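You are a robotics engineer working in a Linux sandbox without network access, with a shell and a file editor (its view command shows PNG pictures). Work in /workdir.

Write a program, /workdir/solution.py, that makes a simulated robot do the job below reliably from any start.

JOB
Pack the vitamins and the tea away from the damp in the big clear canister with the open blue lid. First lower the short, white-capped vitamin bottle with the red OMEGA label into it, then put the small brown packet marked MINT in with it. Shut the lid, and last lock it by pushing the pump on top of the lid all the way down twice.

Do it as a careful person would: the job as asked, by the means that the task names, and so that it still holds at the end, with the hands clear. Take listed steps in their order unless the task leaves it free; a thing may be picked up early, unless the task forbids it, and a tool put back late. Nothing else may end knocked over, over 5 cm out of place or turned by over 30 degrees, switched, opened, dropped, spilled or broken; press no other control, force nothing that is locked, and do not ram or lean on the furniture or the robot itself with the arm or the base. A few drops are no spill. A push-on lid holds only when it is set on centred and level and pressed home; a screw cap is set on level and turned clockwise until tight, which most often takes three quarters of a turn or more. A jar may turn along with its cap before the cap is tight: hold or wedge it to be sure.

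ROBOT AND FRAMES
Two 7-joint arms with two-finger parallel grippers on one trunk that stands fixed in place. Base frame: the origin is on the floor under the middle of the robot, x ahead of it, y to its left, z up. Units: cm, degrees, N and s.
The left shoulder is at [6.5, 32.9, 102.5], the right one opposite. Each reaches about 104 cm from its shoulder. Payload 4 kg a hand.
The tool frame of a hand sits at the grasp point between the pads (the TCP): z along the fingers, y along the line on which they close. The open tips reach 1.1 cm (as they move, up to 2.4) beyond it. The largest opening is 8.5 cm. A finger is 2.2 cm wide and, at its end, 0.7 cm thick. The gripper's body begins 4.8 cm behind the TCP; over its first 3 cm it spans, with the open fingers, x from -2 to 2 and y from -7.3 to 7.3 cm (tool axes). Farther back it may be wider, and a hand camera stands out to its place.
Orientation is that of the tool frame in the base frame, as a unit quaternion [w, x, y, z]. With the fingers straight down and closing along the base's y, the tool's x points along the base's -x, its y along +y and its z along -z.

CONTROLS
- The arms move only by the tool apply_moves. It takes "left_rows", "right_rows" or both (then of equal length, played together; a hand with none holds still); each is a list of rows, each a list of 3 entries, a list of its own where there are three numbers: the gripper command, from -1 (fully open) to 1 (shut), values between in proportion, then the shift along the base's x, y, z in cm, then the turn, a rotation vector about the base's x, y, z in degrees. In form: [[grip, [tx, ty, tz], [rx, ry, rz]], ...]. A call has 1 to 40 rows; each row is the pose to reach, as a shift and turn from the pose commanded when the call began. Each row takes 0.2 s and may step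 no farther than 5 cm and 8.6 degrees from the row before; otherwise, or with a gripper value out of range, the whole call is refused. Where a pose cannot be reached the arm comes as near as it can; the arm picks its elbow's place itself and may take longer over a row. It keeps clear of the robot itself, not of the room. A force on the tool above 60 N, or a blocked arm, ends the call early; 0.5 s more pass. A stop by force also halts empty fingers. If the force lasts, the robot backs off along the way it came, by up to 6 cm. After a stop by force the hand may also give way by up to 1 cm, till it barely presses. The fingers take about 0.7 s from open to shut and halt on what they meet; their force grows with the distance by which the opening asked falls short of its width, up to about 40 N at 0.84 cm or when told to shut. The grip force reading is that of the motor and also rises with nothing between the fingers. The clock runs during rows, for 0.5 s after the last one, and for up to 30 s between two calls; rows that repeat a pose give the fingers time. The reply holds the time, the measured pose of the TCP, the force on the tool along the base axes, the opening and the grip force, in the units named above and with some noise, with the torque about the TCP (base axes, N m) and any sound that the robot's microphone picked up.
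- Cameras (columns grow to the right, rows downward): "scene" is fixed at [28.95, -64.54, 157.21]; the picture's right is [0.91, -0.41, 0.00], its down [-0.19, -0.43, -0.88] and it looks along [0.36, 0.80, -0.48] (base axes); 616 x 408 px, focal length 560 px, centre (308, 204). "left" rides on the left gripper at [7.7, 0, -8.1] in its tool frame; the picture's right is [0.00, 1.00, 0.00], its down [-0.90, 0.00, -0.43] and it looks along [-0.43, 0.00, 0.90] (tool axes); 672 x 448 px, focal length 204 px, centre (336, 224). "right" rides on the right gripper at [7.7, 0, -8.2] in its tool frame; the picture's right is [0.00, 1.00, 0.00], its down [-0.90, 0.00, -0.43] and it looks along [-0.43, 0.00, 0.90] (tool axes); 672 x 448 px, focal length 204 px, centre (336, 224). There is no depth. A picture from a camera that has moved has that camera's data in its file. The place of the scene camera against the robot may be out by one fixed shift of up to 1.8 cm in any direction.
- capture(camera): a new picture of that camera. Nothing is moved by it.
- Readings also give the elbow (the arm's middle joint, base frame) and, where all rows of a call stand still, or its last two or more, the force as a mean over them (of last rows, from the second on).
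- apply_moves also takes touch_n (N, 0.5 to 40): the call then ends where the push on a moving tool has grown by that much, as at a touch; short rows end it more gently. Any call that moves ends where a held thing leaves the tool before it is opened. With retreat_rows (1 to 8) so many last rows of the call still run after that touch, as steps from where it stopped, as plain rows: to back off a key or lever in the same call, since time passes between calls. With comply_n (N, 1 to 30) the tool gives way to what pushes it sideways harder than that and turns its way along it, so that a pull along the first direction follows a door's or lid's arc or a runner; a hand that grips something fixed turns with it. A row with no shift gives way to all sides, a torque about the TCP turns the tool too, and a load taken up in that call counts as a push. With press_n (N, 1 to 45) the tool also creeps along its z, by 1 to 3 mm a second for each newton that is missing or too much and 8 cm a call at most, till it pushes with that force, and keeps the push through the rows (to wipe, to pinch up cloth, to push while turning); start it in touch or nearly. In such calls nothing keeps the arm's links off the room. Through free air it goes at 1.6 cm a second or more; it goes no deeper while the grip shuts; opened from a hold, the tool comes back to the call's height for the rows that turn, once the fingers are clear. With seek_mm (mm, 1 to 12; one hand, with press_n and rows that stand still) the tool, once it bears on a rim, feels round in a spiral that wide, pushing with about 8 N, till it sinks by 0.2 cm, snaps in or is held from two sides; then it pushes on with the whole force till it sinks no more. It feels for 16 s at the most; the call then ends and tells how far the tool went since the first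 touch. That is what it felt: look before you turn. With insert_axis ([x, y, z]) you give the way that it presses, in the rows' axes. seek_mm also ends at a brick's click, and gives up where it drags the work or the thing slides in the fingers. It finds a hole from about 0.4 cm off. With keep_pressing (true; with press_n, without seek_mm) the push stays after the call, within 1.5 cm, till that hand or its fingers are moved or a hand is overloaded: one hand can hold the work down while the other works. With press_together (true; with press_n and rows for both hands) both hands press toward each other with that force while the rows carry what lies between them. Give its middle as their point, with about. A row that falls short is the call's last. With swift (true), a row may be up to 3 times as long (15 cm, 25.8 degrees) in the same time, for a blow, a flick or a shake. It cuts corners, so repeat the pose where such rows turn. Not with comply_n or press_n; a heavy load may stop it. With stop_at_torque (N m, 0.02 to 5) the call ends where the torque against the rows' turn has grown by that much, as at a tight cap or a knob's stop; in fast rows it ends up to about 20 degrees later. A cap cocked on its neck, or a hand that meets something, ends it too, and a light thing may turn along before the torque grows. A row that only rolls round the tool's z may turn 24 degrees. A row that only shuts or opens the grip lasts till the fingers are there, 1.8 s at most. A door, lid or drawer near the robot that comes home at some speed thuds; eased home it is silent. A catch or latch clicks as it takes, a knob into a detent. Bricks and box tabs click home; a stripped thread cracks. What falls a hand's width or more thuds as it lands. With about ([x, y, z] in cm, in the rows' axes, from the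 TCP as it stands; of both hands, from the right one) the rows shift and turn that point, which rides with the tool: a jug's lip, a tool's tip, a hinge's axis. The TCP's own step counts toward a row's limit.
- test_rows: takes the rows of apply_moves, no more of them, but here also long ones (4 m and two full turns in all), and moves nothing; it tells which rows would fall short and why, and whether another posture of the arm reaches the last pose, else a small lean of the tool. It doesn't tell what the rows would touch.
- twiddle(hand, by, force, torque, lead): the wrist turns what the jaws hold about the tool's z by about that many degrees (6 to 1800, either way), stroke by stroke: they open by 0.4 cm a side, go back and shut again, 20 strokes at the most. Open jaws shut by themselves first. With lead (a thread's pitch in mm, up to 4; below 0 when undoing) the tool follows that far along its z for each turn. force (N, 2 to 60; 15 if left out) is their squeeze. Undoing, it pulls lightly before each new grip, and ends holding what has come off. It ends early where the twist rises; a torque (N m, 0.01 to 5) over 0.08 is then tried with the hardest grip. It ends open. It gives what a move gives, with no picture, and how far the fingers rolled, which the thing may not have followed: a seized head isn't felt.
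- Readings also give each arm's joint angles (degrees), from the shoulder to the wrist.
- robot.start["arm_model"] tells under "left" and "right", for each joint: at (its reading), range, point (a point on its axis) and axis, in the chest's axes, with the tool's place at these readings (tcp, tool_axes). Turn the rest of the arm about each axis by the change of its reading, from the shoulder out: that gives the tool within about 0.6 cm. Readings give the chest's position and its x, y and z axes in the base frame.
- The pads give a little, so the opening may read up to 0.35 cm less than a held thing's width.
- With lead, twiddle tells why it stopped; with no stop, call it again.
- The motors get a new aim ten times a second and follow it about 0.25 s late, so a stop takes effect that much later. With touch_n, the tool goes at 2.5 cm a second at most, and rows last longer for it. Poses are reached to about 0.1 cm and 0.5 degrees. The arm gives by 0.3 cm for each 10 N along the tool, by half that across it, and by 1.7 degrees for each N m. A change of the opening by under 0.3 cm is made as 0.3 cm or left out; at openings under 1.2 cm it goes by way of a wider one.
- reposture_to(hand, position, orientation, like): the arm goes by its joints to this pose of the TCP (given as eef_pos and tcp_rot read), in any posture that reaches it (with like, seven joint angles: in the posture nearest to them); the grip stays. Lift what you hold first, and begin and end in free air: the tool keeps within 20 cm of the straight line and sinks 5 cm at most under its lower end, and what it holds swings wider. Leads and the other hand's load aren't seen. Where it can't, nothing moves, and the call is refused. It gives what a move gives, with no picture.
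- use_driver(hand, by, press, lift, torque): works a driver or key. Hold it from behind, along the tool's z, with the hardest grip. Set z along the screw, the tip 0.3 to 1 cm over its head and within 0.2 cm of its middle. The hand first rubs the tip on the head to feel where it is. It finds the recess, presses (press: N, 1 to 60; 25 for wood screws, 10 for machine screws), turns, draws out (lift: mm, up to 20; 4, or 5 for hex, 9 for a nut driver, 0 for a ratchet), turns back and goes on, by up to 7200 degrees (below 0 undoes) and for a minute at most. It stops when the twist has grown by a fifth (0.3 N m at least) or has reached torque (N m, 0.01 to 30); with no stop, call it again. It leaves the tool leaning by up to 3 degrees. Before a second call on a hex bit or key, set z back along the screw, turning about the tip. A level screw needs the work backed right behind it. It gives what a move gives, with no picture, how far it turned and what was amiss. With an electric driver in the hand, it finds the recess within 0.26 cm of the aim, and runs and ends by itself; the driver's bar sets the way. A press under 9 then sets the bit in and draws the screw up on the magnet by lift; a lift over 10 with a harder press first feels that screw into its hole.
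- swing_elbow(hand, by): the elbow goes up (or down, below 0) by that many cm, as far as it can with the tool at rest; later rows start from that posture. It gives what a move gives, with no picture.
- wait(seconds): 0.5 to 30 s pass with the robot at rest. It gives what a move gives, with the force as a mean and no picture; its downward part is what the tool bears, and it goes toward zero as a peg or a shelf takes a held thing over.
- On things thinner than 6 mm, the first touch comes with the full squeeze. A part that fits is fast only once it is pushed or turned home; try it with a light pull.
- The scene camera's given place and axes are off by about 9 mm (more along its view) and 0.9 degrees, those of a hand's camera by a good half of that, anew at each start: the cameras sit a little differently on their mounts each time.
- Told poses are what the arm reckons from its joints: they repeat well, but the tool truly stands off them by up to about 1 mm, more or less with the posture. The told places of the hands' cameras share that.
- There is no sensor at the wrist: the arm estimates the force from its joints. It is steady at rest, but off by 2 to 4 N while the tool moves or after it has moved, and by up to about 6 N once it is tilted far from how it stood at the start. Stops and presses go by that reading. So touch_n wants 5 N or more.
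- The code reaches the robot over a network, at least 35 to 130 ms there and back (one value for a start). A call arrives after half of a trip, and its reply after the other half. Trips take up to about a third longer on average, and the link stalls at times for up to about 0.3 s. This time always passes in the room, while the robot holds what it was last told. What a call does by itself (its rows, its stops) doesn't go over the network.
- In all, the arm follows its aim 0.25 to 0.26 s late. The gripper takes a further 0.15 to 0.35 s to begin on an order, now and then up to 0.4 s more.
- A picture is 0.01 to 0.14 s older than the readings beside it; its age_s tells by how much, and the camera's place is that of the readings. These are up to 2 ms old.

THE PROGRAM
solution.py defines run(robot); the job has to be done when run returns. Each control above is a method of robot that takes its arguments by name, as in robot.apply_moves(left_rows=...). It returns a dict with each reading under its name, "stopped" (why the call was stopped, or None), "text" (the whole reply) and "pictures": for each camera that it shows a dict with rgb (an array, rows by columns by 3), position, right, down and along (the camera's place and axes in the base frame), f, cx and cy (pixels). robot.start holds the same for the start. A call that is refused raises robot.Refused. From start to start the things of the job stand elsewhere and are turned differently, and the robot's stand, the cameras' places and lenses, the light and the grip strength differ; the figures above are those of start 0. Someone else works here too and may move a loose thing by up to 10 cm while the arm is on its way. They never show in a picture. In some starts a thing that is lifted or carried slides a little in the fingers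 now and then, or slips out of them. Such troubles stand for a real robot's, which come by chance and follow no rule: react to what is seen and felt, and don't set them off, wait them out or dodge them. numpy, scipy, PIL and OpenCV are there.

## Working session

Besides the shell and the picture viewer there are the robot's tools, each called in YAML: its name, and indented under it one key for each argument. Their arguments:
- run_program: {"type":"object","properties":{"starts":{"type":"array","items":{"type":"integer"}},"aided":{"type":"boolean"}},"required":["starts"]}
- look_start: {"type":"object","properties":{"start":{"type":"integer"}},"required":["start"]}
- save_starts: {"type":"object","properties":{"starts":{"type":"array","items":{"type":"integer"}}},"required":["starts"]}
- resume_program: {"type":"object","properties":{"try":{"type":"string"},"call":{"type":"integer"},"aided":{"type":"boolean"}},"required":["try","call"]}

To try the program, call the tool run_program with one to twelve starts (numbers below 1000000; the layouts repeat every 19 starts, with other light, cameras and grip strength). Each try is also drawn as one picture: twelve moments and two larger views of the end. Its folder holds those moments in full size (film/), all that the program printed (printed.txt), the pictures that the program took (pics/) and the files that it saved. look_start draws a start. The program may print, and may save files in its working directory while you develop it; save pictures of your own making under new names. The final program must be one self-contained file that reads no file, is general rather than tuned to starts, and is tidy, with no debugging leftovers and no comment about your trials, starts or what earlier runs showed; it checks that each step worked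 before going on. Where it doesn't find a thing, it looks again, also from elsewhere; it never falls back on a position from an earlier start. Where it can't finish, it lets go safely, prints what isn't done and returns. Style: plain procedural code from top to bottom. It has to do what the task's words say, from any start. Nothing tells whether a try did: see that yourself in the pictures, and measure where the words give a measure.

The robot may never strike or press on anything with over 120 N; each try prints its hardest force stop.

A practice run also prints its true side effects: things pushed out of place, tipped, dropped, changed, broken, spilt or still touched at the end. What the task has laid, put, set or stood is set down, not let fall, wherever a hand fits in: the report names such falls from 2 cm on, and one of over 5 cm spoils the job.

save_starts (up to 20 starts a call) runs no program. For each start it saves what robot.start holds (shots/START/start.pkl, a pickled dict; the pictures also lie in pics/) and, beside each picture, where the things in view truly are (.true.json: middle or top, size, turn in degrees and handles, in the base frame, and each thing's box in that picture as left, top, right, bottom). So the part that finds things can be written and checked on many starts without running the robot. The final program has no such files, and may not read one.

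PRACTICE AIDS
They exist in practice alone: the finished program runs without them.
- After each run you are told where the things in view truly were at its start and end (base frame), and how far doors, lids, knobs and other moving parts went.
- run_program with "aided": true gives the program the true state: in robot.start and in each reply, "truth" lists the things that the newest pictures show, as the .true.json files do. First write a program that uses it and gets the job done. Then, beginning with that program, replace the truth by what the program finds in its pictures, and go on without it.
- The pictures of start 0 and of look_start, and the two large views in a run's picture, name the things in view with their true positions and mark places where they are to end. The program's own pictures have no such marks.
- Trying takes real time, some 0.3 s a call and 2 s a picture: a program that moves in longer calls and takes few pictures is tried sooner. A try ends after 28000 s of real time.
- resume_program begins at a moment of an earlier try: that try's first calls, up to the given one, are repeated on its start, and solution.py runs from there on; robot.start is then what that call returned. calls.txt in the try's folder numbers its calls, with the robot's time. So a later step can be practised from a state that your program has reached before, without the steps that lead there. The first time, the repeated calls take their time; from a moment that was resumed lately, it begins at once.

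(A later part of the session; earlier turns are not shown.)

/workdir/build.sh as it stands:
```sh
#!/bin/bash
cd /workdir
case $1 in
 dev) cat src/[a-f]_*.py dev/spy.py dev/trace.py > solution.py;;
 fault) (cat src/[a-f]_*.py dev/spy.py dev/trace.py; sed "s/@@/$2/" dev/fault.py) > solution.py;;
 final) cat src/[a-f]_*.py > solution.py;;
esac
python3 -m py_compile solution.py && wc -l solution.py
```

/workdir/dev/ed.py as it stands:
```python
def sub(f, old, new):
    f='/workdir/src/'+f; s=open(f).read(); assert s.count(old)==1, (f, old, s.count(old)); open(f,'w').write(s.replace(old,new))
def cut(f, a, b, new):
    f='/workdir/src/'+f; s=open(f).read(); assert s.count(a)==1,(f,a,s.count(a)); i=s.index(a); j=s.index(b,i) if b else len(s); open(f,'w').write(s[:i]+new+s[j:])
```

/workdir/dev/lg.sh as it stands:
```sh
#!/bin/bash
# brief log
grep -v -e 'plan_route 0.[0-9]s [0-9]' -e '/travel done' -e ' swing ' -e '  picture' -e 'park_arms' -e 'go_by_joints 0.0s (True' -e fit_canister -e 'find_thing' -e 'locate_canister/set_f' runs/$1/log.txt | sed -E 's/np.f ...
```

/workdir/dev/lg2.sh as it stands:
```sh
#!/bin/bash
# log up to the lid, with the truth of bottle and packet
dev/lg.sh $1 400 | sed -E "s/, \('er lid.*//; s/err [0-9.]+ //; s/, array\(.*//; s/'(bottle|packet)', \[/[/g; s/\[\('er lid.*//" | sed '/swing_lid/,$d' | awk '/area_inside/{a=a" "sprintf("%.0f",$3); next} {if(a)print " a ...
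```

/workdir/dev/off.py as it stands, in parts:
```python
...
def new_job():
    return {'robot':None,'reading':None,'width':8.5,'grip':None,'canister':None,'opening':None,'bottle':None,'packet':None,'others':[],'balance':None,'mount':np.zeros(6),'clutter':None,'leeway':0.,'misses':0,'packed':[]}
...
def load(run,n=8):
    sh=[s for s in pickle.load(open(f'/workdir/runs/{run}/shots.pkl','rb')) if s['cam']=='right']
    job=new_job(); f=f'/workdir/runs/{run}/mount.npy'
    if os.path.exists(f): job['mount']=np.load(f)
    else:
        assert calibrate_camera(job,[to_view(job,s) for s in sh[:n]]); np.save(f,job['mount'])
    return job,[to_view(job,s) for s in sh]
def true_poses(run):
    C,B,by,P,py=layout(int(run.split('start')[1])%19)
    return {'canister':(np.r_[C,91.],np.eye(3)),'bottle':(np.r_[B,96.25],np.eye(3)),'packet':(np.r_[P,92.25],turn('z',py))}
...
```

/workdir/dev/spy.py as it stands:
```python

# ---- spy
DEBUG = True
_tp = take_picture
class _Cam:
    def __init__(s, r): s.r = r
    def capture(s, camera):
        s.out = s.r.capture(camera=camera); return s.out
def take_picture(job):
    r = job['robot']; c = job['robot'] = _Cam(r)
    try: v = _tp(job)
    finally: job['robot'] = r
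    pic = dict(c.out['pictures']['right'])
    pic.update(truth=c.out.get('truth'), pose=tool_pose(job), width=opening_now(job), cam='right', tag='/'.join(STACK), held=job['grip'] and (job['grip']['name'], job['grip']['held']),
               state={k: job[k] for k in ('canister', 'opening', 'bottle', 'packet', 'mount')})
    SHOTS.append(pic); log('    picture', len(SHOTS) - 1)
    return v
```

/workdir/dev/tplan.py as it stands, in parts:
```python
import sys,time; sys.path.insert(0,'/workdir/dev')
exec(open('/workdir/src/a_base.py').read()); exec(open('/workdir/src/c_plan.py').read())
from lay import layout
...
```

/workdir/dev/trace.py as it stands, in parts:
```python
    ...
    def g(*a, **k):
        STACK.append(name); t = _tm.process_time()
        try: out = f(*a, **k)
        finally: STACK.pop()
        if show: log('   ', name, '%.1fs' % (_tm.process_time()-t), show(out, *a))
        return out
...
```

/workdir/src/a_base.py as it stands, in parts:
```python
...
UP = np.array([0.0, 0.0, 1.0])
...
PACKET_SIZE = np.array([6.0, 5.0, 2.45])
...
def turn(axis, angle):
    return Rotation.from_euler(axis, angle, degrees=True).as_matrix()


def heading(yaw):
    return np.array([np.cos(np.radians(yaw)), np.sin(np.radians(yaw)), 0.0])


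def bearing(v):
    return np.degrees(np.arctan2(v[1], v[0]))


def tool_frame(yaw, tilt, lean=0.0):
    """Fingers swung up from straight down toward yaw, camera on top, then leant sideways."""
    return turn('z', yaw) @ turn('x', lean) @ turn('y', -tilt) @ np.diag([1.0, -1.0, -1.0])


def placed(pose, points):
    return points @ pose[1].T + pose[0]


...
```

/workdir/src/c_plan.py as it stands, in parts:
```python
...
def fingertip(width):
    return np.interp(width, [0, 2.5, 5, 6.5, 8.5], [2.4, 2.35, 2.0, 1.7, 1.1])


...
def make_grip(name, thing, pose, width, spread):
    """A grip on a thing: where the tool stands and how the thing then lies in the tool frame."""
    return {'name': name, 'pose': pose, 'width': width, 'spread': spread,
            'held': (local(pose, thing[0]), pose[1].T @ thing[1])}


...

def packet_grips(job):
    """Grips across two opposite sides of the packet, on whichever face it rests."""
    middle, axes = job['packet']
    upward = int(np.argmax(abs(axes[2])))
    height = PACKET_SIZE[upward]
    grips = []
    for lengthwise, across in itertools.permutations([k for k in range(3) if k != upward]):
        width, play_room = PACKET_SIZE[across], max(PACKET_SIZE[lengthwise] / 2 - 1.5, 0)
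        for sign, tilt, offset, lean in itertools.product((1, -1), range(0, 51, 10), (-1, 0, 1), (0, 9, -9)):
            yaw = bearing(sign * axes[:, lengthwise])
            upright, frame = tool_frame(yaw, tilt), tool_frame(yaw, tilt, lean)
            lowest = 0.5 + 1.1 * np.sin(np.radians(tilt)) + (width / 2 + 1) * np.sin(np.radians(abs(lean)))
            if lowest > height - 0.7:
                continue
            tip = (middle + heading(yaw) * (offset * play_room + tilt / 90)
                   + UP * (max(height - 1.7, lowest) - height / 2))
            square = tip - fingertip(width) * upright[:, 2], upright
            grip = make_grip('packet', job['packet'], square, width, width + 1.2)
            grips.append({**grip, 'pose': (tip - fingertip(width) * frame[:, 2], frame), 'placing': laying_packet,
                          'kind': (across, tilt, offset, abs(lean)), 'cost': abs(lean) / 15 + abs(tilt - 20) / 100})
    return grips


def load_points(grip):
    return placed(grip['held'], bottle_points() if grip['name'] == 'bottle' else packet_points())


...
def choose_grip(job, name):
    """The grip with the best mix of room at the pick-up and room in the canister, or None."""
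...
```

```bash
cd /workdir/dev; cp -r ../src ../src_bak3; python3 - <<'EOF'
from ed import *
cut('c_plan.py','def packet_grips','def load_points','''def packet_grips(job, skews):
    """Grips across two opposite sides of the packet, on whichever face it rests."""
    middle, axes = job['packet']
    upward = int(np.argmax(abs(axes[2])))
    height = PACKET_SIZE[upward]
    grips = []
    for (lengthwise, across), skew in itertools.product(itertools.permutations({0, 1, 2} - {upward}), skews):
        width, slack = PACKET_SIZE[across], max(PACKET_SIZE[lengthwise] / 2 - 1.5, 0)
        turned = middle, turn('z', skew) @ axes
        for sign, tilt, offset, lean in itertools.product((1, -1), range(0, 51, 10), (-1, 0, 1), (0, 9, -9)):
            yaw = bearing(sign * turned[1][:, lengthwise])
            upright, frame = tool_frame(yaw, tilt), tool_frame(yaw, tilt, lean)
            lowest = 0.5 + 1.1 * np.sin(np.radians(tilt)) + (width / 2 + 1) * np.sin(np.radians(abs(lean)))
            if lowest > height - 0.7:
                continue
            tip = (middle + heading(yaw) * (offset * slack + tilt / 90)
                   + UP * (max(height - 1.7, lowest) - height / 2))
            square = tip - fingertip(width) * upright[:, 2], upright
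            grip = make_grip('packet', turned, square, width, width + 1.2 + abs(skew) / 16)
            grips.append({**grip, 'pose': (tip - fingertip(width) * frame[:, 2], frame), 'placing': laying_packet,
                          'kind': (across, tilt, offset, abs(lean)), 'cost': abs(lean) / 15 + abs(tilt - 20) / 100})
    return grips


''')
sub('c_plan.py',"packet_grips(job)\n","packet_grips(job, (0, 10, -10, 20, -20) if job['leeway'] else (0,))\n")
EOF
python3 t22.py packet 3
```

```text
packet [('in plain', 53), ('lee0.0', 47), ('lee0.3', 4), ('lee0.6', 1), ('lee0.9', 1), ('no grip', 1), ('out plain', 53)] [('77', [5.5, 11.6])] 63.41460347175598
```

```bash
cd /workdir/dev; python3 - <<'EOF'
from ed import *
sub('c_plan.py',"packet_grips(job, (0, 10, -10, 20, -20) if job['leeway'] else (0,))\n","packet_grips(job)\n")
sub('c_plan.py',"def packet_grips(job, skews):","def packet_grips(job):")
sub('c_plan.py',"""    for (lengthwise, across), skew in itertools.product(itertools.permutations({0, 1, 2} - {upward}), skews):
""","""    sides = itertools.permutations({0, 1, 2} - {upward})
    for (lengthwise, across), skew in itertools.product(sides, range(-20, 21, 10)):
""")
sub('c_plan.py',"""'kind': (across, tilt, offset, abs(lean)), 'cost': abs(lean) / 15 + abs(tilt - 20) / 100})""","""'kind': (across, tilt, offset, abs(lean)),
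                          'cost': abs(lean) / 15 + abs(tilt - 20) / 100 + abs(skew) / 7})""")
EOF
cat > t23.py <<'EOF'
from t7 import *
M=pickle.load(open('maps.pkl','rb'))
for run in M:
    job=new_job(); T=true_poses(run); job.update(T); job['opening']=100; job['clutter']=M[run]; C=T['canister'][0]; out=[]
    for name in ('bottle','packet'):
        t=time.time(); g=choose_grip(job,name); d=g['placing'](job,g)
        sk=(bearing(g['pose'][1][:,1])-bearing(job[name][1][:,0])+45)%90-45 if name=='packet' else 0
        out+=[g['kind'],'y%.0f sk%.0f room %.2f/%.2f %.1fs'%(bearing(g['pose'][1][:,0]),sk,g['room'],d['room'],time.time()-t)]
        job[name]=(placed(d['way'][-1],g['held'][0]),np.eye(3))
    print(int(run[9:])%19,*out)
EOF
python3 t23.py; cd ..; ./build.sh dev; grep -n ' 8[0-9]\.' runs/021_start14/calls.txt | head -3
```

```text
0 40 y35 sk0 room 1.49/0.46 0.1s (1, 40, -1, 0) y-19 sk0 room 0.79/0.38 0.6s
1 35 y20 sk0 room 0.57/0.50 0.1s (0, 40, -1, 0) y-16 sk0 room 1.46/0.21 1.4s
2 35 y20 sk0 room 0.55/0.50 0.1s (1, 50, -1, 0) y-9 sk0 room 1.38/0.44 0.5s
3 35 y15 sk0 room 0.75/0.50 0.1s (0, 50, -1, 0) y-13 sk0 room 0.34/0.22 0.4s
4 25 y55 sk0 room 1.88/0.42 0.2s (1, 20, -1, 0) y29 sk0 room 1.45/0.40 2.1s
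5 45 y20 sk0 room 0.33/0.43 0.1s (1, 20, -1, 0) y-7 sk0 room 1.45/0.40 1.6s
6 35 y65 sk0 room 0.66/0.50 0.1s (0, 30, -1, 0) y0 sk0 room 1.49/0.18 1.6s
7 35 y0 sk0 room 0.79/0.50 0.1s (1, 50, -1, 0) y-38 sk0 room 1.30/0.44 0.7s
8 35 y0 sk0 room 0.82/0.50 0.2s (1, 50, -1, 0) y-23 sk0 room 1.22/0.44 0.4s
9 35 y15 sk0 room 0.68/0.50 0.1s (1, 0, -1, 0) y89 sk-0 room 1.71/0.32 1.9s
10 25 y30 sk0 room 1.43/0.41 0.2s (0, 20, -1, 0) y5 sk0 room 1.52/0.27 1.9s
11 30 y45 sk0 room 1.41/0.38 0.2s (1, 30, -1, 0) y15 sk0 room 1.43/0.45 1.2s
12 30 y45 sk0 room 0.58/0.38 0.2s (0, 30, -1, 0) y0 sk0 room 1.49/0.28 1.8s
13 35 y30 sk0 room 1.08/0.50 0.2s (1, 20, 1, 0) y76 sk0 room 1.45/0.21 2.0s
14 30 y40 sk0 room 1.84/0.38 0.2s (1, 20, 1, 9) y-77 sk0 room 1.41/0.36 0.8s
15 35 y-15 sk0 room 0.69/0.50 0.2s (1, 20, -1, 0) y-63 sk0 room 1.45/0.40 2.2s
16 35 y-10 sk0 room 0.63/0.50 0.2s (1, 10, -1, 9) y-52 sk-0 room 0.79/0.39 0.8s
17 35 y20 sk0 room 0.80/0.50 0.2s (1, 50, -1, 0) y-7 sk0 room 1.38/0.44 0.6s
18 35 y25 sk0 room 1.14/0.50 0.2s (1, 20, -1, 0) y60 sk0 room 1.45/0.40 1.3s
1374 solution.py
44:44 84.1 s apply_moves
45:45 85.5 s apply_moves
46:46 85.6 s capture
```

resume_program:
  try: "021_start14"
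  call: 45
  aided: true

```text
start 14: the program ran to its end; ended at 314 s after 109 calls; force stops 0; side effects: none; picture: runs/022_start14/film.png
truly, at the start (base frame, cm): vitamin bottle middle [71.8, 15.6, 96.2], turned 123.0 degrees; vacuum canister top [59.5, -8.0, 91.5], turned -90.0 degrees; mint packet middle [58.7, 4.5, 92.2], turned -74.0 degrees; vacuum canister lid middle [69.5, -8.0, 111.5], turned to 100.0 degrees (shut 0.0, open 100.0); vacuum canister pump middle [76.6, -8.0, 110.0], slid to -0.0 (shut 0.0, open 2.5); fridge magnet middle [49.1, 50.5, 105.0], turned -90.0 degrees; vitamin bottle middle [55.2, 30.5, 97.5], turned -40.0 degrees; fridge magnet middle [49.1, 56.1, 115.4], turned -90.0 degrees; throat spray bottle middle [56.5, 25.0, 98.2], turned -40.0 degrees; fridge magnet middle [49.1, 58.6, 105.0], turned -90.0 degrees; vitamin bottle middle [59.0, 18.5, 97.7], turned -40.0 degrees; fridge magnet middle [49.1, 48.8, 89.0], turned -90.0 degrees; hob power key middle [60.1, -39.8, 91.6], slid to -0.0 (shut 0.0, open 0.2); hob minus key middle [60.1, -43.8, 91.6], slid to -0.0 (shut 0.0, open 0.2); fridge magnet middle [49.1, 60.4, 97.0], turned -90.0 degrees; fridge magnet middle [49.1, 55.8, 89.9], turned -90.0 degrees
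truly, at the end (base frame, cm): vitamin bottle middle [60.0, -9.5, 94.0], turned 28.0 degrees; vacuum canister top [59.6, -9.0, 91.5], turned -83.0 degrees; mint packet middle [54.9, -11.2, 94.4], turned 71.0 degrees; vacuum canister lid middle [59.4, -9.1, 103.1], turned to -0.0 degrees (shut 0.0, open 100.0); vacuum canister pump middle [59.6, -9.0, 110.3], slid to -0.0 (shut 0.0, open 2.5); fridge magnet middle [49.1, 56.1, 115.4], turned -90.0 degrees; vacuum canister air release key middle [60.2, -13.5, 103.6], slid to -0.0 (shut 0.0, open 0.2); fridge magnet middle [49.1, 50.5, 105.0], turned -90.0 degrees; fridge magnet middle [49.1, 58.6, 105.0], turned -90.0 degrees; fridge magnet middle [49.1, 65.4, 105.0], turned -90.0 degrees; vacuum canister middle [60.4, -8.9, 96.9], turned -83.0 degrees; fridge magnet middle [49.1, 60.4, 97.0], turned -90.0 degrees; fridge door middle [52.6, 66.6, 125.2], turned to 0.0 degrees (shut 0.0, open 112.0); fridge magnet middle [49.1, 69.2, 97.1], turned -90.0 degrees; fridge magnet middle [49.1, 55.8, 89.9], turned -90.0 degrees; fridge magnet middle [49.1, 48.8, 89.0], turned -90.0 degrees
truly, parts that move: vacuum canister lid turns from 0 (shut) to 100 (open) degrees: 100 at the start, -0 to 100 on the way, -0 at the end; vacuum canister pump slides from 0 (shut) to 25 (open) mm: -0 at the start, -0 to 25 on the way, -0 at the end; hob power key slides from 0 (shut) to 2 (open) mm: -0 at the start, -0 to -0 on the way, -0 at the end; hob minus key slides from 0 (shut) to 2 (open) mm: -0 at the start, -0 to -0 on the way, -0 at the end; hob plus key slides from 0 (shut) to 2 (open) mm: -0 at the start, -0 to -0 on the way, -0 at the end; fridge door turns from 0 (shut) to 112 (open) degrees: 0 at the start, 0 to 0 on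 the way, 0 at the end; soda maker seal slides from 0 (shut) to 12 (open) mm: 0 at the start, 0 to 0 on the way, 0 at the end; soda maker button slides from 0 (shut) to 8 (open) mm: -0 at the start, -0 to -0 on the way, -0 at the end
Done: both things are packed, the lid is shut and the pump went down twice.
```

```bash
cd /workdir; dev/lg2.sh 022_start14 150; ./build.sh fault "move_bottle can_packet tip_packet can_pump"
```

```text
 survey 11.1s [([59.43, -8.1, 90.71], 0, 1.0), ([70.38, 11.32, 93.34], -121, 0.0), ([58.63, 4.4, 91.95], 106, 1.0), (99.8)
 choose_grip 0.3s None
 choose_grip 0.6s ('bottle', 'y92 t19', (10, (-2.4000000000000004)), 'room 0.39')
 still_there 0.0s ('bottle', True, ([70.41, 11.2, 93.37], -120, 0.0))
 149.6 pick_up done 5 [ 67.1 7.79 100.62] y93 t19 F [2.0, 0.6, 1.1] w 8.53 0.0 [([70.5, 11.5, 93.6], 90), ([58.7, 4.5, 92.2], 0)
 153.2 pick_up done 15 [68.86 8.89 94.41] y92 t19 F [-0.1, 0.4, 1.5] w 8.53 0.0 [([70.5, 11.5, 93.6], 90), ([58.7, 4.5, 92.2], 0)
 155.7 pick_up/set_fingers done 3 [68.85 8.85 94.53] y92 t19 F [0.0, 0.5, 4.1] w 4.68 32.2 [([69.7, 13.1, 93.6], 90), ([58.7, 4.5, 92.2], 0)
 157.1 pick_up done 4 [68.85 8.9 95.92] y92 t19 F [0.0, -0.1, -0.4] w 4.68 32.1 [([69.6, 13.1, 95.0], 90), ([58.7, 4.5, 92.2], 0)
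 pick_up 1.1s True
 canister_still_there 0.0s True
 167.1 lower_in done 2 [ 58.62 -6.69 109.44] y-60 t6 F [0.1, -0.7, 1.4] w 4.68 32.7 [([60.3, -10.2, 107.2], 73), ([58.7, 4.5, 92.2], 0)
 172.6 lower_in touch 28 [58.52 -6.73 98.37] y-60 t6 F [0.1, 1.5, 0.7] w 4.65 31.2 25 
 174.2 lower_in/set_fingers done 3 [58.56 -6.81 98.42] y-60 t6 F [-1.3, -0.5, 1.1] w 5.27 0.1 [([60.0, -9.5, 94.0], 90), ([58.7, 4.5, 92.2], 0)
 177.6 lower_in done 14 [ 58.61 -6.57 109.48] y-60 t6 F [2.4, -0.3, 0.1] w 5.33 0.1 [([60.0, -9.5, 94.0], 90), ([58.7, 4.5, 92.2], 0)
 lower_in 0.6s True
 still_there 0.0s ('bottle', False, ([59.63, -8.65, 96.57], 74, 0.27))
 survey 9.1s [([59.57, -9.11, 90.73], 7, 1.0), ([59.85, -9.43, 93.81], 118, 0.0), ([58.61, 4.39, 91.96], 106, 1.0), (99.8)
 choose_grip 1.4s ('packet', 'y106 t0', (1, 0, 1, 0), 'room 1.56')
 still_there 0.0s ('packet', True, ([58.72, 4.4, 92.03], 106, 1.0))
 238.8 pick_up done 5 [ 58.28 5.8 100.09] y106 t0 F [0.0, -0.8, 2.1] w 6.23 0.1 [([60.0, -9.5, 94.0], 90), ([58.7, 4.5, 92.2], 0)
 242.4 pick_up done 15 [58.3 5.86 93.57] y106 t0 F [1.5, 0.0, 1.5] w 6.23 0.0 [([60.0, -9.5, 94.0], 90), ([58.7, 4.5, 92.2], 0)
 244.0 pick_up/set_fingers done 3 [58.3 5.86 93.61] y106 t0 F [1.4, 0.1, 2.1] w 4.87 32.7 [([60.0, -9.5, 94.0], 90), ([58.7, 4.5, 92.3], 0)
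 245.3 pick_up done 4 [58.34 5.84 95.08] y106 t0 F [0.9, -0.8, -0.8] w 4.87 33.0 [([60.0, -9.5, 94.0], 90), ([58.8, 4.5, 93.7], 0)
 pick_up 1.5s True
 LOAD MOVED [-1.5 0. 1.53] [-1.72 0. 2.08] [ 0. -0.36 0. ]
 canister_still_there 0.0s True
 252.4 lower_in done 2 [ 59.18 -9.33 107.47] y43 t6 F [1.3, 0.1, 1.5] w 4.87 32.9 [([60.0, -9.5, 94.0], 90), ([58.4, -10.2, 105.8], 11)
 256.2 lower_in done 16 [ 59.15 -9.3 100.27] y43 t6 F [0.6, -0.6, 1.9] w 4.87 33.0 [([60.0, -9.5, 94.0], 90), ([58.3, -10.2, 98.4], 14)
 257.7 lower_in/set_fingers done 3 [ 59.15 -9.31 100.28] y43 t6 F [0.7, -0.7, 2.3] w 5.55 0.0 [([60.0, -9.5, 94.0], 90), ([54.9, -11.2, 94.4], 90)
 260.5 lower_in done 11 [ 59.08 -9.25 107.55] y43 t6 F [1.3, 0.3, 0.9] w 5.61 0.1 [([60.0, -9.5, 94.0], 90), ([54.9, -11.2, 94.4], 90)
 lower_in 0.5s True
 still_there 0.0s ('packet', False, ([58.05, -10.31, 98.02], 43, 1.0))
 areas 15
 canister_still_there 0.0s True
1416 solution.py
```

run_program:
  starts: [1,4,11]
  aided: true

```text
start 1: the program ran to its end; ended at 489 s after 277 calls; force stops 0; side effects: none; picture: runs/023_start1/film.png
truly, at the start (base frame, cm): vitamin bottle middle [78.8, 12.2, 96.2], turned -40.0 degrees; vacuum canister top [64.5, -8.0, 91.5], turned -90.0 degrees; mint packet middle [63.4, 5.0, 92.2], turned -106.0 degrees; vacuum canister lid middle [74.5, -8.0, 111.5], turned to 100.0 degrees (shut 0.0, open 100.0); vacuum canister pump middle [81.6, -8.0, 110.0], slid to -0.0 (shut 0.0, open 2.5); fridge magnet middle [54.1, 50.5, 105.0], turned -90.0 degrees; fridge magnet middle [54.1, 53.0, 120.6], turned -90.0 degrees; vitamin bottle middle [60.2, 30.5, 97.5], turned -40.0 degrees; fridge magnet middle [54.1, 56.1, 115.4], turned -90.0 degrees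; throat spray bottle middle [61.5, 25.0, 98.2], turned -40.0 degrees; fridge magnet middle [54.1, 58.6, 105.0], turned -90.0 degrees; fridge magnet middle [54.1, 48.8, 89.0], turned -90.0 degrees; vitamin bottle middle [64.0, 18.5, 97.7], turned -40.0 degrees; fridge magnet middle [54.1, 63.3, 113.8], turned -90.0 degrees; fridge magnet middle [54.1, 60.4, 97.0], turned -90.0 degrees; hob power key middle [65.1, -39.8, 91.6], slid to -0.0 (shut 0.0, open 0.2)
truly, at the end (base frame, cm): vitamin bottle middle [64.4, -4.0, 96.6], turned 35.0 degrees; vacuum canister top [64.5, -8.0, 91.5], turned -90.0 degrees; mint packet middle [63.4, 3.4, 92.2], turned -108.0 degrees; vacuum canister lid middle [74.5, -8.0, 111.5], turned to 100.0 degrees (shut 0.0, open 100.0); vacuum canister pump middle [81.6, -8.0, 110.0], slid to -0.0 (shut 0.0, open 2.5); fridge magnet middle [54.1, 56.1, 115.4], turned -90.0 degrees; fridge magnet middle [54.1, 53.0, 120.6], turned -90.0 degrees; fridge magnet middle [54.1, 50.5, 105.0], turned -90.0 degrees; fridge magnet middle [54.1, 63.3, 113.8], turned -90.0 degrees; fridge magnet middle [54.1, 58.6, 105.0], turned -90.0 degrees; fridge magnet middle [54.1, 65.4, 105.0], turned -90.0 degrees; fridge magnet middle [54.1, 69.9, 113.1], turned -90.0 degrees; vacuum canister middle [65.3, -8.0, 96.9], turned -90.0 degrees; fridge magnet middle [54.1, 60.4, 97.0], turned -90.0 degrees; fridge door middle [57.6, 66.6, 125.2], turned to 0.0 degrees (shut 0.0, open 112.0); fridge magnet middle [54.1, 69.2, 97.1], turned -90.0 degrees
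truly, parts that move: vacuum canister lid turns from 0 (shut) to 100 (open) degrees: 100 at the start, 100 to 100 on the way, 100 at the end; vacuum canister pump slides from 0 (shut) to 25 (open) mm: -0 at the start, -0 to -0 on the way, -0 at the end; hob power key slides from 0 (shut) to 2 (open) mm: -0 at the start, -0 to -0 on the way, -0 at the end; hob minus key slides from 0 (shut) to 2 (open) mm: -0 at the start, -0 to -0 on the way, -0 at the end; hob plus key slides from 0 (shut) to 2 (open) mm: -0 at the start, -0 to -0 on the way, -0 at the end; fridge door turns from 0 (shut) to 112 (open) degrees: 0 at the start, 0 to 0 on the way, 0 at the end; soda maker seal slides from 0 (shut) to 12 (open) mm: 0 at the start, 0 to 0 on the way, 0 at the end; corner unit drawer slides from 0 (shut) to 450 (open) mm: 0 at the start, 0 to 0 on the way, 0 at the end
Stopped because the packet could not be brought into the canister. Not done: put the packet in, shut the lid, push the pump down twice.

start 4: the program ran to its end; ended at 455 s after 232 calls; force stops 0; side effects: none; picture: runs/023_start4/film.png
truly, at the start (base frame, cm): vitamin bottle middle [68.8, 12.2, 96.2], turned -40.0 degrees; vacuum canister top [54.5, -8.0, 91.5], turned -90.0 degrees; mint packet middle [48.3, 7.2, 92.2], turned 29.0 degrees; vacuum canister lid middle [64.5, -8.0, 111.5], turned to 100.0 degrees (shut 0.0, open 100.0); vacuum canister pump middle [71.6, -8.0, 110.0], slid to -0.0 (shut 0.0, open 2.5); fridge magnet middle [44.1, 50.5, 105.0], turned -90.0 degrees; vitamin bottle middle [50.2, 30.5, 97.5], turned -40.0 degrees; throat spray bottle middle [51.5, 25.0, 98.2], turned -40.0 degrees; fridge magnet middle [44.1, 56.1, 115.4], turned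 -90.0 degrees; vitamin bottle middle [54.0, 18.5, 97.7], turned -40.0 degrees; fridge magnet middle [44.1, 58.6, 105.0], turned -90.0 degrees; hob power key middle [55.1, -39.8, 91.6], slid to -0.0 (shut 0.0, open 0.2); fridge magnet middle [44.1, 48.8, 89.0], turned -90.0 degrees; hob minus key middle [55.1, -43.8, 91.6], slid to -0.0 (shut 0.0, open 0.2); fridge magnet middle [44.1, 60.4, 97.0], turned -90.0 degrees; fridge magnet middle [44.1, 55.8, 89.9], turned -90.0 degrees
truly, at the end (base frame, cm): vitamin bottle middle [54.4, -4.2, 96.6], turned 20.0 degrees; vacuum canister top [54.5, -8.0, 91.5], turned -90.0 degrees; mint packet middle [53.8, -10.6, 92.6], turned -106.0 degrees; vacuum canister lid middle [54.2, -8.0, 103.1], turned to -0.0 degrees (shut 0.0, open 100.0); vacuum canister pump middle [54.5, -8.0, 110.3], slid to -0.0 (shut 0.0, open 2.5); fridge magnet middle [44.1, 56.1, 115.4], turned -90.0 degrees; vacuum canister air release key middle [54.5, -12.5, 103.6], slid to -0.0 (shut 0.0, open 0.2); fridge magnet middle [44.1, 50.5, 105.0], turned -90.0 degrees; fridge magnet middle [44.1, 58.6, 105.0], turned -90.0 degrees; fridge magnet middle [44.1, 65.4, 105.0], turned -90.0 degrees; fridge magnet middle [44.1, 60.4, 97.0], turned -90.0 degrees; vacuum canister middle [55.3, -8.0, 96.9], turned -90.0 degrees; fridge door middle [47.6, 66.6, 125.2], turned to 0.0 degrees (shut 0.0, open 112.0); fridge magnet middle [44.1, 69.2, 97.1], turned -90.0 degrees; fridge magnet middle [44.1, 55.8, 89.9], turned -90.0 degrees; fridge magnet middle [44.1, 48.8, 89.0], turned -90.0 degrees
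truly, parts that move: vacuum canister lid turns from 0 (shut) to 100 (open) degrees: 100 at the start, -0 to 100 on the way, -0 at the end; vacuum canister pump slides from 0 (shut) to 25 (open) mm: -0 at the start, -0 to 25 on the way, -0 at the end; hob power key slides from 0 (shut) to 2 (open) mm: -0 at the start, -0 to -0 on the way, -0 at the end; hob minus key slides from 0 (shut) to 2 (open) mm: -0 at the start, -0 to -0 on the way, -0 at the end; fridge door turns from 0 (shut) to 112 (open) degrees: 0 at the start, 0 to 0 on the way, 0 at the end; soda maker seal slides from 0 (shut) to 12 (open) mm: 0 at the start, 0 to 0 on the way, 0 at the end; corner unit drawer slides from 0 (shut) to 450 (open) mm: 0 at the start, 0 to 0 on the way, 0 at the end; vacuum canister air release key slides from 0 (shut) to 2 (open) mm: -0 at the start, -0 to -0 on the way, -0 at the end
Done: both things are packed, the lid is shut and the pump went down twice.

start 11: the program ran to its end; ended at 424 s after 225 calls; force stops 0; side effects: none; picture: runs/023_start11/film.png
truly, at the start (base frame, cm): vitamin bottle middle [71.1, 16.2, 96.2], turned 179.0 degrees; vacuum canister top [59.5, -8.0, 91.5], turned -90.0 degrees; mint packet middle [53.4, 11.3, 92.2], turned -165.0 degrees; vacuum canister lid middle [69.5, -8.0, 111.5], turned to 100.0 degrees (shut 0.0, open 100.0); vacuum canister pump middle [76.6, -8.0, 110.0], slid to -0.0 (shut 0.0, open 2.5); fridge magnet middle [49.1, 50.5, 105.0], turned -90.0 degrees; vitamin bottle middle [55.2, 30.5, 97.5], turned -40.0 degrees; fridge magnet middle [49.1, 53.0, 120.6], turned -90.0 degrees; fridge magnet middle [49.1, 56.1, 115.4], turned -90.0 degrees; throat spray bottle middle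 [56.5, 25.0, 98.2], turned -40.0 degrees; fridge magnet middle [49.1, 58.6, 105.0], turned -90.0 degrees; fridge magnet middle [49.1, 59.9, 121.2], turned -90.0 degrees; vitamin bottle middle [59.0, 18.5, 97.7], turned -40.0 degrees; fridge magnet middle [49.1, 48.8, 89.0], turned -90.0 degrees; hob power key middle [60.1, -39.8, 91.6], slid to -0.0 (shut 0.0, open 0.2); fridge magnet middle [49.1, 63.3, 113.8], turned -90.0 degrees
truly, at the end (base frame, cm): vitamin bottle middle [61.4, -3.2, 96.6], turned -143.0 degrees; vacuum canister top [60.6, -7.0, 91.5], turned -101.0 degrees; mint packet middle [62.5, -9.7, 92.6], turned -53.0 degrees; vacuum canister lid middle [60.3, -6.9, 103.1], turned to -0.0 degrees (shut 0.0, open 100.0); vacuum canister pump middle [60.6, -7.0, 110.3], slid to -0.0 (shut 0.0, open 2.5); fridge magnet middle [49.1, 56.1, 115.4], turned -90.0 degrees; fridge magnet middle [49.1, 53.0, 120.6], turned -90.0 degrees; vacuum canister air release key middle [59.7, -11.4, 103.6], slid to -0.0 (shut 0.0, open 0.2); fridge magnet middle [49.1, 59.9, 121.2], turned -90.0 degrees; fridge magnet middle [49.1, 50.5, 105.0], turned -90.0 degrees; fridge magnet middle [49.1, 63.3, 113.8], turned -90.0 degrees; fridge magnet middle [49.1, 58.6, 105.0], turned -90.0 degrees; fridge magnet middle [49.1, 65.1, 121.1], turned -90.0 degrees; fridge magnet middle [49.1, 65.4, 105.0], turned -90.0 degrees; fridge magnet middle [49.1, 69.9, 113.1], turned -90.0 degrees; fridge magnet middle [49.1, 70.9, 120.3], turned -90.0 degrees
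truly, parts that move: vacuum canister lid turns from 0 (shut) to 100 (open) degrees: 100 at the start, -0 to 100 on the way, -0 at the end; vacuum canister pump slides from 0 (shut) to 25 (open) mm: -0 at the start, -0 to 25 on the way, -0 at the end; hob power key slides from 0 (shut) to 2 (open) mm: -0 at the start, -0 to -0 on the way, -0 at the end; hob minus key slides from 0 (shut) to 2 (open) mm: -0 at the start, -0 to -0 on the way, -0 at the end; hob plus key slides from 0 (shut) to 2 (open) mm: -0 at the start, -0 to -0 on the way, -0 at the end; soda maker seal slides from 0 (shut) to 12 (open) mm: 0 at the start, 0 to 0 on the way, 0 at the end; corner unit drawer slides from 0 (shut) to 450 (open) mm: 0 at the start, 0 to 0 on the way, 0 at the end; vacuum canister air release key slides from 0 (shut) to 2 (open) mm: -0 at the start, -0 to -0 on the way, -0 at the end
Done: both things are packed, the lid is shut and the pump went down twice.
```

```bash
cd /workdir; for s in 1 4 11; do echo == $s; dev/lg.sh 023_start$s 400 | grep -v -e ' done ' -e area_inside | sed -E 's/, array.*//; s/\[\(.bott.*//' | cut -c1-125; done
```

```text
== 1
 survey 7.5s [([64.34, -7.95, 90.71], 0, 1.0), ([78.5, 12.21, 96.02], -2, 1.0), ([63.19, 5.02, 91.97], 74, 1.0), (99.4)
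 FAULT belief bottle [-0.99 -8.06 0. ]
 choose_grip 0.1s None
 choose_grip 0.0s None
 choose_grip 0.1s None
 choose_grip 0.1s ('bottle', 'y-25 t50', 50, 'room 0.29')
 still_there 0.0s ('bottle', False, ([77.51, 4.15, 96.02], -2, 1.0))
 pick_up 0.3s False
 survey 7.3s [([64.32, -7.96, 90.74], 0, 1.0), ([78.48, 12.2, 96.07], -6, 1.0), ([63.19, 5.02, 92.01], 74, 1.0), (99.4)
 choose_grip 0.1s ('bottle', 'y15 t35', 35, 'room 0.64')
 still_there 0.0s ('bottle', True, ([78.57, 12.2, 96.06], -12, 1.0))
 pick_up 0.3s True
 canister_still_there 0.0s True
 126.6 lower_in touch 29 [ 64.32 -4.32 101.02] y90 t35 err 0.85 F [-1.2, -2.4, 1.2] w 4.8 43.5 29 
 lower_in 0.2s True
 still_there 0.0s ('bottle', True, ([64.19, -3.9, 96.54], 59, 1.0))
 choose_grip 0.9s ('packet', 'y-16 t40', (0, 40, -1, 0), 'room 1.48')
 still_there 0.0s ('packet', True, ([63.19, 5.02, 92.02], 73, 1.0))
 pick_up 1.1s True
 FAULT tip packet [-0.98 -0.22 0. ]
 survey 4.3s [([64.32, -7.98, 90.75], 0, 1.0), ([64.19, -3.92, 96.55], 59, 1.0), ([63.02, 3.34, 92.0], 74, 1.0), (99.7)
 choose_grip 1.0s ('packet', 'y-26 t40', (0, 40, -1, 0), 'room 0.45')
 still_there 0.0s ('packet', True, ([62.99, 3.34, 92.02], 74, 1.0))
 pick_up 1.2s True
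 FAULT belief canister [0.05 2.73 0. ]
 lower_in 0.1s False
 lower_in 0.1s False
 put_back 0.1s True
 survey 3.8s [([64.3, -7.98, 90.77], 0, 1.0), ([64.12, -6.65, 96.57], 59, 1.0), ([63.15, 3.38, 92.01], 72, 1.0), (99.6)
 choose_grip 1.2s None
 choose_grip 1.3s None
 choose_grip 1.3s None
 choose_grip 1.3s None
 pick_up 5.1s False
 survey 3.4s [([64.31, -7.96, 90.73], 0, 1.0), ([64.12, -6.63, 96.53], 59, 1.0), ([63.16, 3.37, 91.99], 73, 1.0), (99.5)
 choose_grip 1.1s None
 choose_grip 1.1s None
 choose_grip 1.4s None
 choose_grip 1.4s None
 pick_up 5.0s False
 survey 3.4s [([64.34, -7.97, 90.72], 0, 1.0), ([64.15, -6.63, 96.52], 59, 1.0), ([63.16, 3.38, 91.97], 72, 1.0), (99.5)
 choose_grip 1.1s None
 choose_grip 1.2s None
 choose_grip 1.2s None
 choose_grip 1.1s None
 pick_up 4.6s False
 survey 3.6s [([64.33, -7.95, 90.73], 0, 1.0), ([64.14, -6.62, 96.52], 59, 1.0), ([63.16, 3.38, 91.95], 73, 1.0), (99.5)
 choose_grip 1.1s None
 choose_grip 1.2s None
 choose_grip 1.2s None
 choose_grip 1.2s None
 pick_up 4.7s False
 survey 3.6s [([64.32, -7.95, 90.74], 0, 1.0), ([64.13, -6.62, 96.53], 59, 1.0), ([63.14, 3.39, 91.99], 73, 1.0), (99.5)
 choose_grip 1.2s None
 choose_grip 1.2s None
 choose_grip 1.2s None
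 choose_grip 1.1s None
 pick_up 4.7s False
 survey 3.4s [([64.33, -7.95, 90.73], 0, 1.0), ([64.14, -6.62, 96.52], 59, 1.0), ([63.15, 3.38, 91.98], 73, 1.0), (99.5)
== 4
 survey 8.2s [([54.48, -8.1, 90.91], 0, 1.0), ([68.74, 12.03, 96.18], -1, 1.0), ([48.33, 6.97, 92.07], 29, 1.0), (99.7)
 FAULT belief bottle [4.53 2.48 0. ]
 choose_grip 0.0s None
 choose_grip 0.0s None
 choose_grip 0.1s ('bottle', 'y25 t50', 50, 'room 0.25')
 still_there 0.0s ('bottle', False, ([73.27, 14.5, 96.18], -1, 1.0))
 pick_up 0.4s False
 survey 7.3s [([54.45, -8.1, 90.91], 0, 1.0), ([68.74, 12.02, 96.16], 1, 1.0), ([48.33, 6.95, 92.06], 29, 1.0), (99.9)
 choose_grip 0.2s ('bottle', 'y30 t35', 35, 'room 0.41')
 still_there 0.0s ('bottle', True, ([68.75, 12.07, 96.15], -6, 1.0))
 pick_up 0.4s True
 canister_still_there 0.0s True
 149.5 lower_in touch 29 [ 54.39 -4.55 101.14] y90 t35 err 0.82 F [-0.7, -0.8, 0.8] w 4.75 22.5 29 
 lower_in 0.3s True
 still_there 0.0s ('bottle', True, ([54.41, -4.28, 96.66], 64, 1.0))
 choose_grip 1.9s ('packet', 'y29 t20', (1, 20, -1, 0), 'room 1.35')
 still_there 0.0s ('packet', True, ([48.29, 7.0, 92.07], 29, 1.0))
 pick_up 2.1s True
 FAULT tip packet [-0.7 -0.72 0. ]
 survey 4.5s [([54.48, -8.09, 90.91], 0, 1.0), ([54.44, -4.27, 96.66], 64, 1.0), ([49.37, 7.04, 92.08], 37, 1.0), (99.6)
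 choose_grip 1.9s ('packet', 'y37 t20', (1, 20, -1, 0), 'room 0.90')
 still_there 0.0s ('packet', True, ([49.32, 7.1, 92.08], 36, 1.0))
 pick_up 2.1s True
 FAULT belief canister [-4.02 -2.43 0. ]
 canister_still_there 0.0s False
 lower_in 0.4s False
 canister_still_there 0.0s True
 278.8 lower_in touch 26 [ 54.81 -7.65 104.84] y-123 t10 err 8.78 F [-1.4, 2.2, 2.1] w 4.92 22.3 10 
 lower_in 0.3s False
 290.9 put_back touch 7 [47.79 5.97 93.73] y37 t20 err 0.42 F [-2.1, -0.6, 0.4] w 4.92 23.1 7 
 put_back 0.2s True
 survey 4.2s [([54.48, -8.11, 90.93], 0, 1.0), ([58.45, -1.85, 96.68], 64, 1.0), ([49.48, 6.94, 92.11], 37, 1.0), (99.6)
 choose_grip 1.9s ('packet', 'y37 t20', (1, 20, -1, 0), 'room 0.72')
 still_there 0.0s ('packet', True, ([49.48, 7.03, 92.11], 37, 1.0))
 pick_up 2.0s True
 canister_still_there 0.0s True
 lower_in 0.6s True
 still_there 0.0s ('packet', False, ([53.56, -10.67, 94.21], -107, 0.97))
 canister_still_there 0.0s True
 swing_lid 0.2s True
 FAULT belief canister [ 0.72 -2.26 0. ]
 canister_still_there 0.0s False
 canister_still_there 0.0s True
 press_pump 0.0s True
 press_pump 0.0s True
== 11
 survey 8.3s [([59.54, -7.98, 90.94], 0, 1.0), ([71.11, 16.21, 96.19], 5, 1.0), ([53.47, 11.25, 92.13], 15, 1.0), (99.7)
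 FAULT belief bottle [ 5.76 -1.72 0. ]
 choose_grip 0.1s ('bottle', 'y20 t35', 35, 'room 0.45')
 still_there 0.0s ('bottle', False, ([76.87, 14.49, 96.19], 5, 1.0))
 pick_up 0.2s False
 survey 7.4s [([59.54, -7.98, 90.93], 0, 1.0), ([71.12, 16.22, 96.19], 5, 1.0), ([53.47, 11.25, 92.14], 15, 1.0), (99.7)
 choose_grip 0.1s ('bottle', 'y40 t30', 30, 'room 1.40')
 still_there 0.0s ('bottle', True, ([71.15, 16.21, 96.17], -16, 1.0))
 pick_up 0.2s True
 canister_still_there 0.0s True
 134.3 lower_in touch 29 [ 59.58 -4.31 101.08] y90 t30 err 0.70 F [-0.4, -0.6, 2.8] w 4.77 26.8 29 
 lower_in 0.4s True
 still_there 0.0s ('bottle', True, ([59.54, -4.08, 96.58], 51, 1.0))
 choose_grip 1.2s ('packet', 'y15 t20', (1, 20, -1, 0), 'room 1.41')
 still_there 0.0s ('packet', True, ([53.51, 11.27, 92.16], 15, 1.0))
 pick_up 1.3s True
 FAULT tip packet [1. 0.01 0. ]
 survey 5.5s [([59.56, -7.96, 90.93], 0, 1.0), ([59.57, -4.06, 96.57], 51, 1.0), ([52.32, 14.09, 92.18], -175, 1.0), (99.6)
 choose_grip 1.4s ('packet', 'y5 t20', (1, 20, -1, 0), 'room 1.46')
 still_there 0.0s ('packet', True, ([52.34, 14.13, 92.21], -174, 1.0))
 pick_up 1.5s True
 FAULT belief canister [3.45 1.63 0. ]
 canister_still_there 0.0s False
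 lower_in 0.4s False
 canister_still_there 0.0s True
 256.9 lower_in touch 27 [ 61.33 -7.75 104.41] y-60 t6 err 9.16 F [0.6, -1.4, 3.3] w 4.92 27.4 10 
 lower_in 0.2s False
 266.1 put_back touch 7 [50.38 14.06 94.58] y6 t20 err 1.15 F [0.0, -0.8, 4.4] w 4.92 27.0 6 
 put_back 0.2s True
 survey 5.4s [([60.73, -6.93, 90.89], -11, 1.0), ([57.8, -4.04, 96.53], 40, 1.0), ([52.05, 14.07, 92.14], 6, 1.0), (99.2)
 choose_grip 1.7s ('packet', 'y6 t50', (1, 50, 0, 0), 'room 1.38')
 still_there 0.0s ('packet', True, ([52.07, 14.12, 92.17], 6, 1.0))
 pick_up 1.7s True
 canister_still_there 0.0s True
 lower_in 0.4s True
 still_there 0.0s ('packet', False, ([62.67, -9.17, 98.12], 121, 0.56))
 canister_still_there 0.0s True
 swing_lid 0.2s True
 FAULT belief canister [ 2.9 -0.22 0. ]
 canister_still_there 0.0s False
 canister_still_there 0.0s True
 press_pump 0.0s True
 press_pump 0.0s True
```

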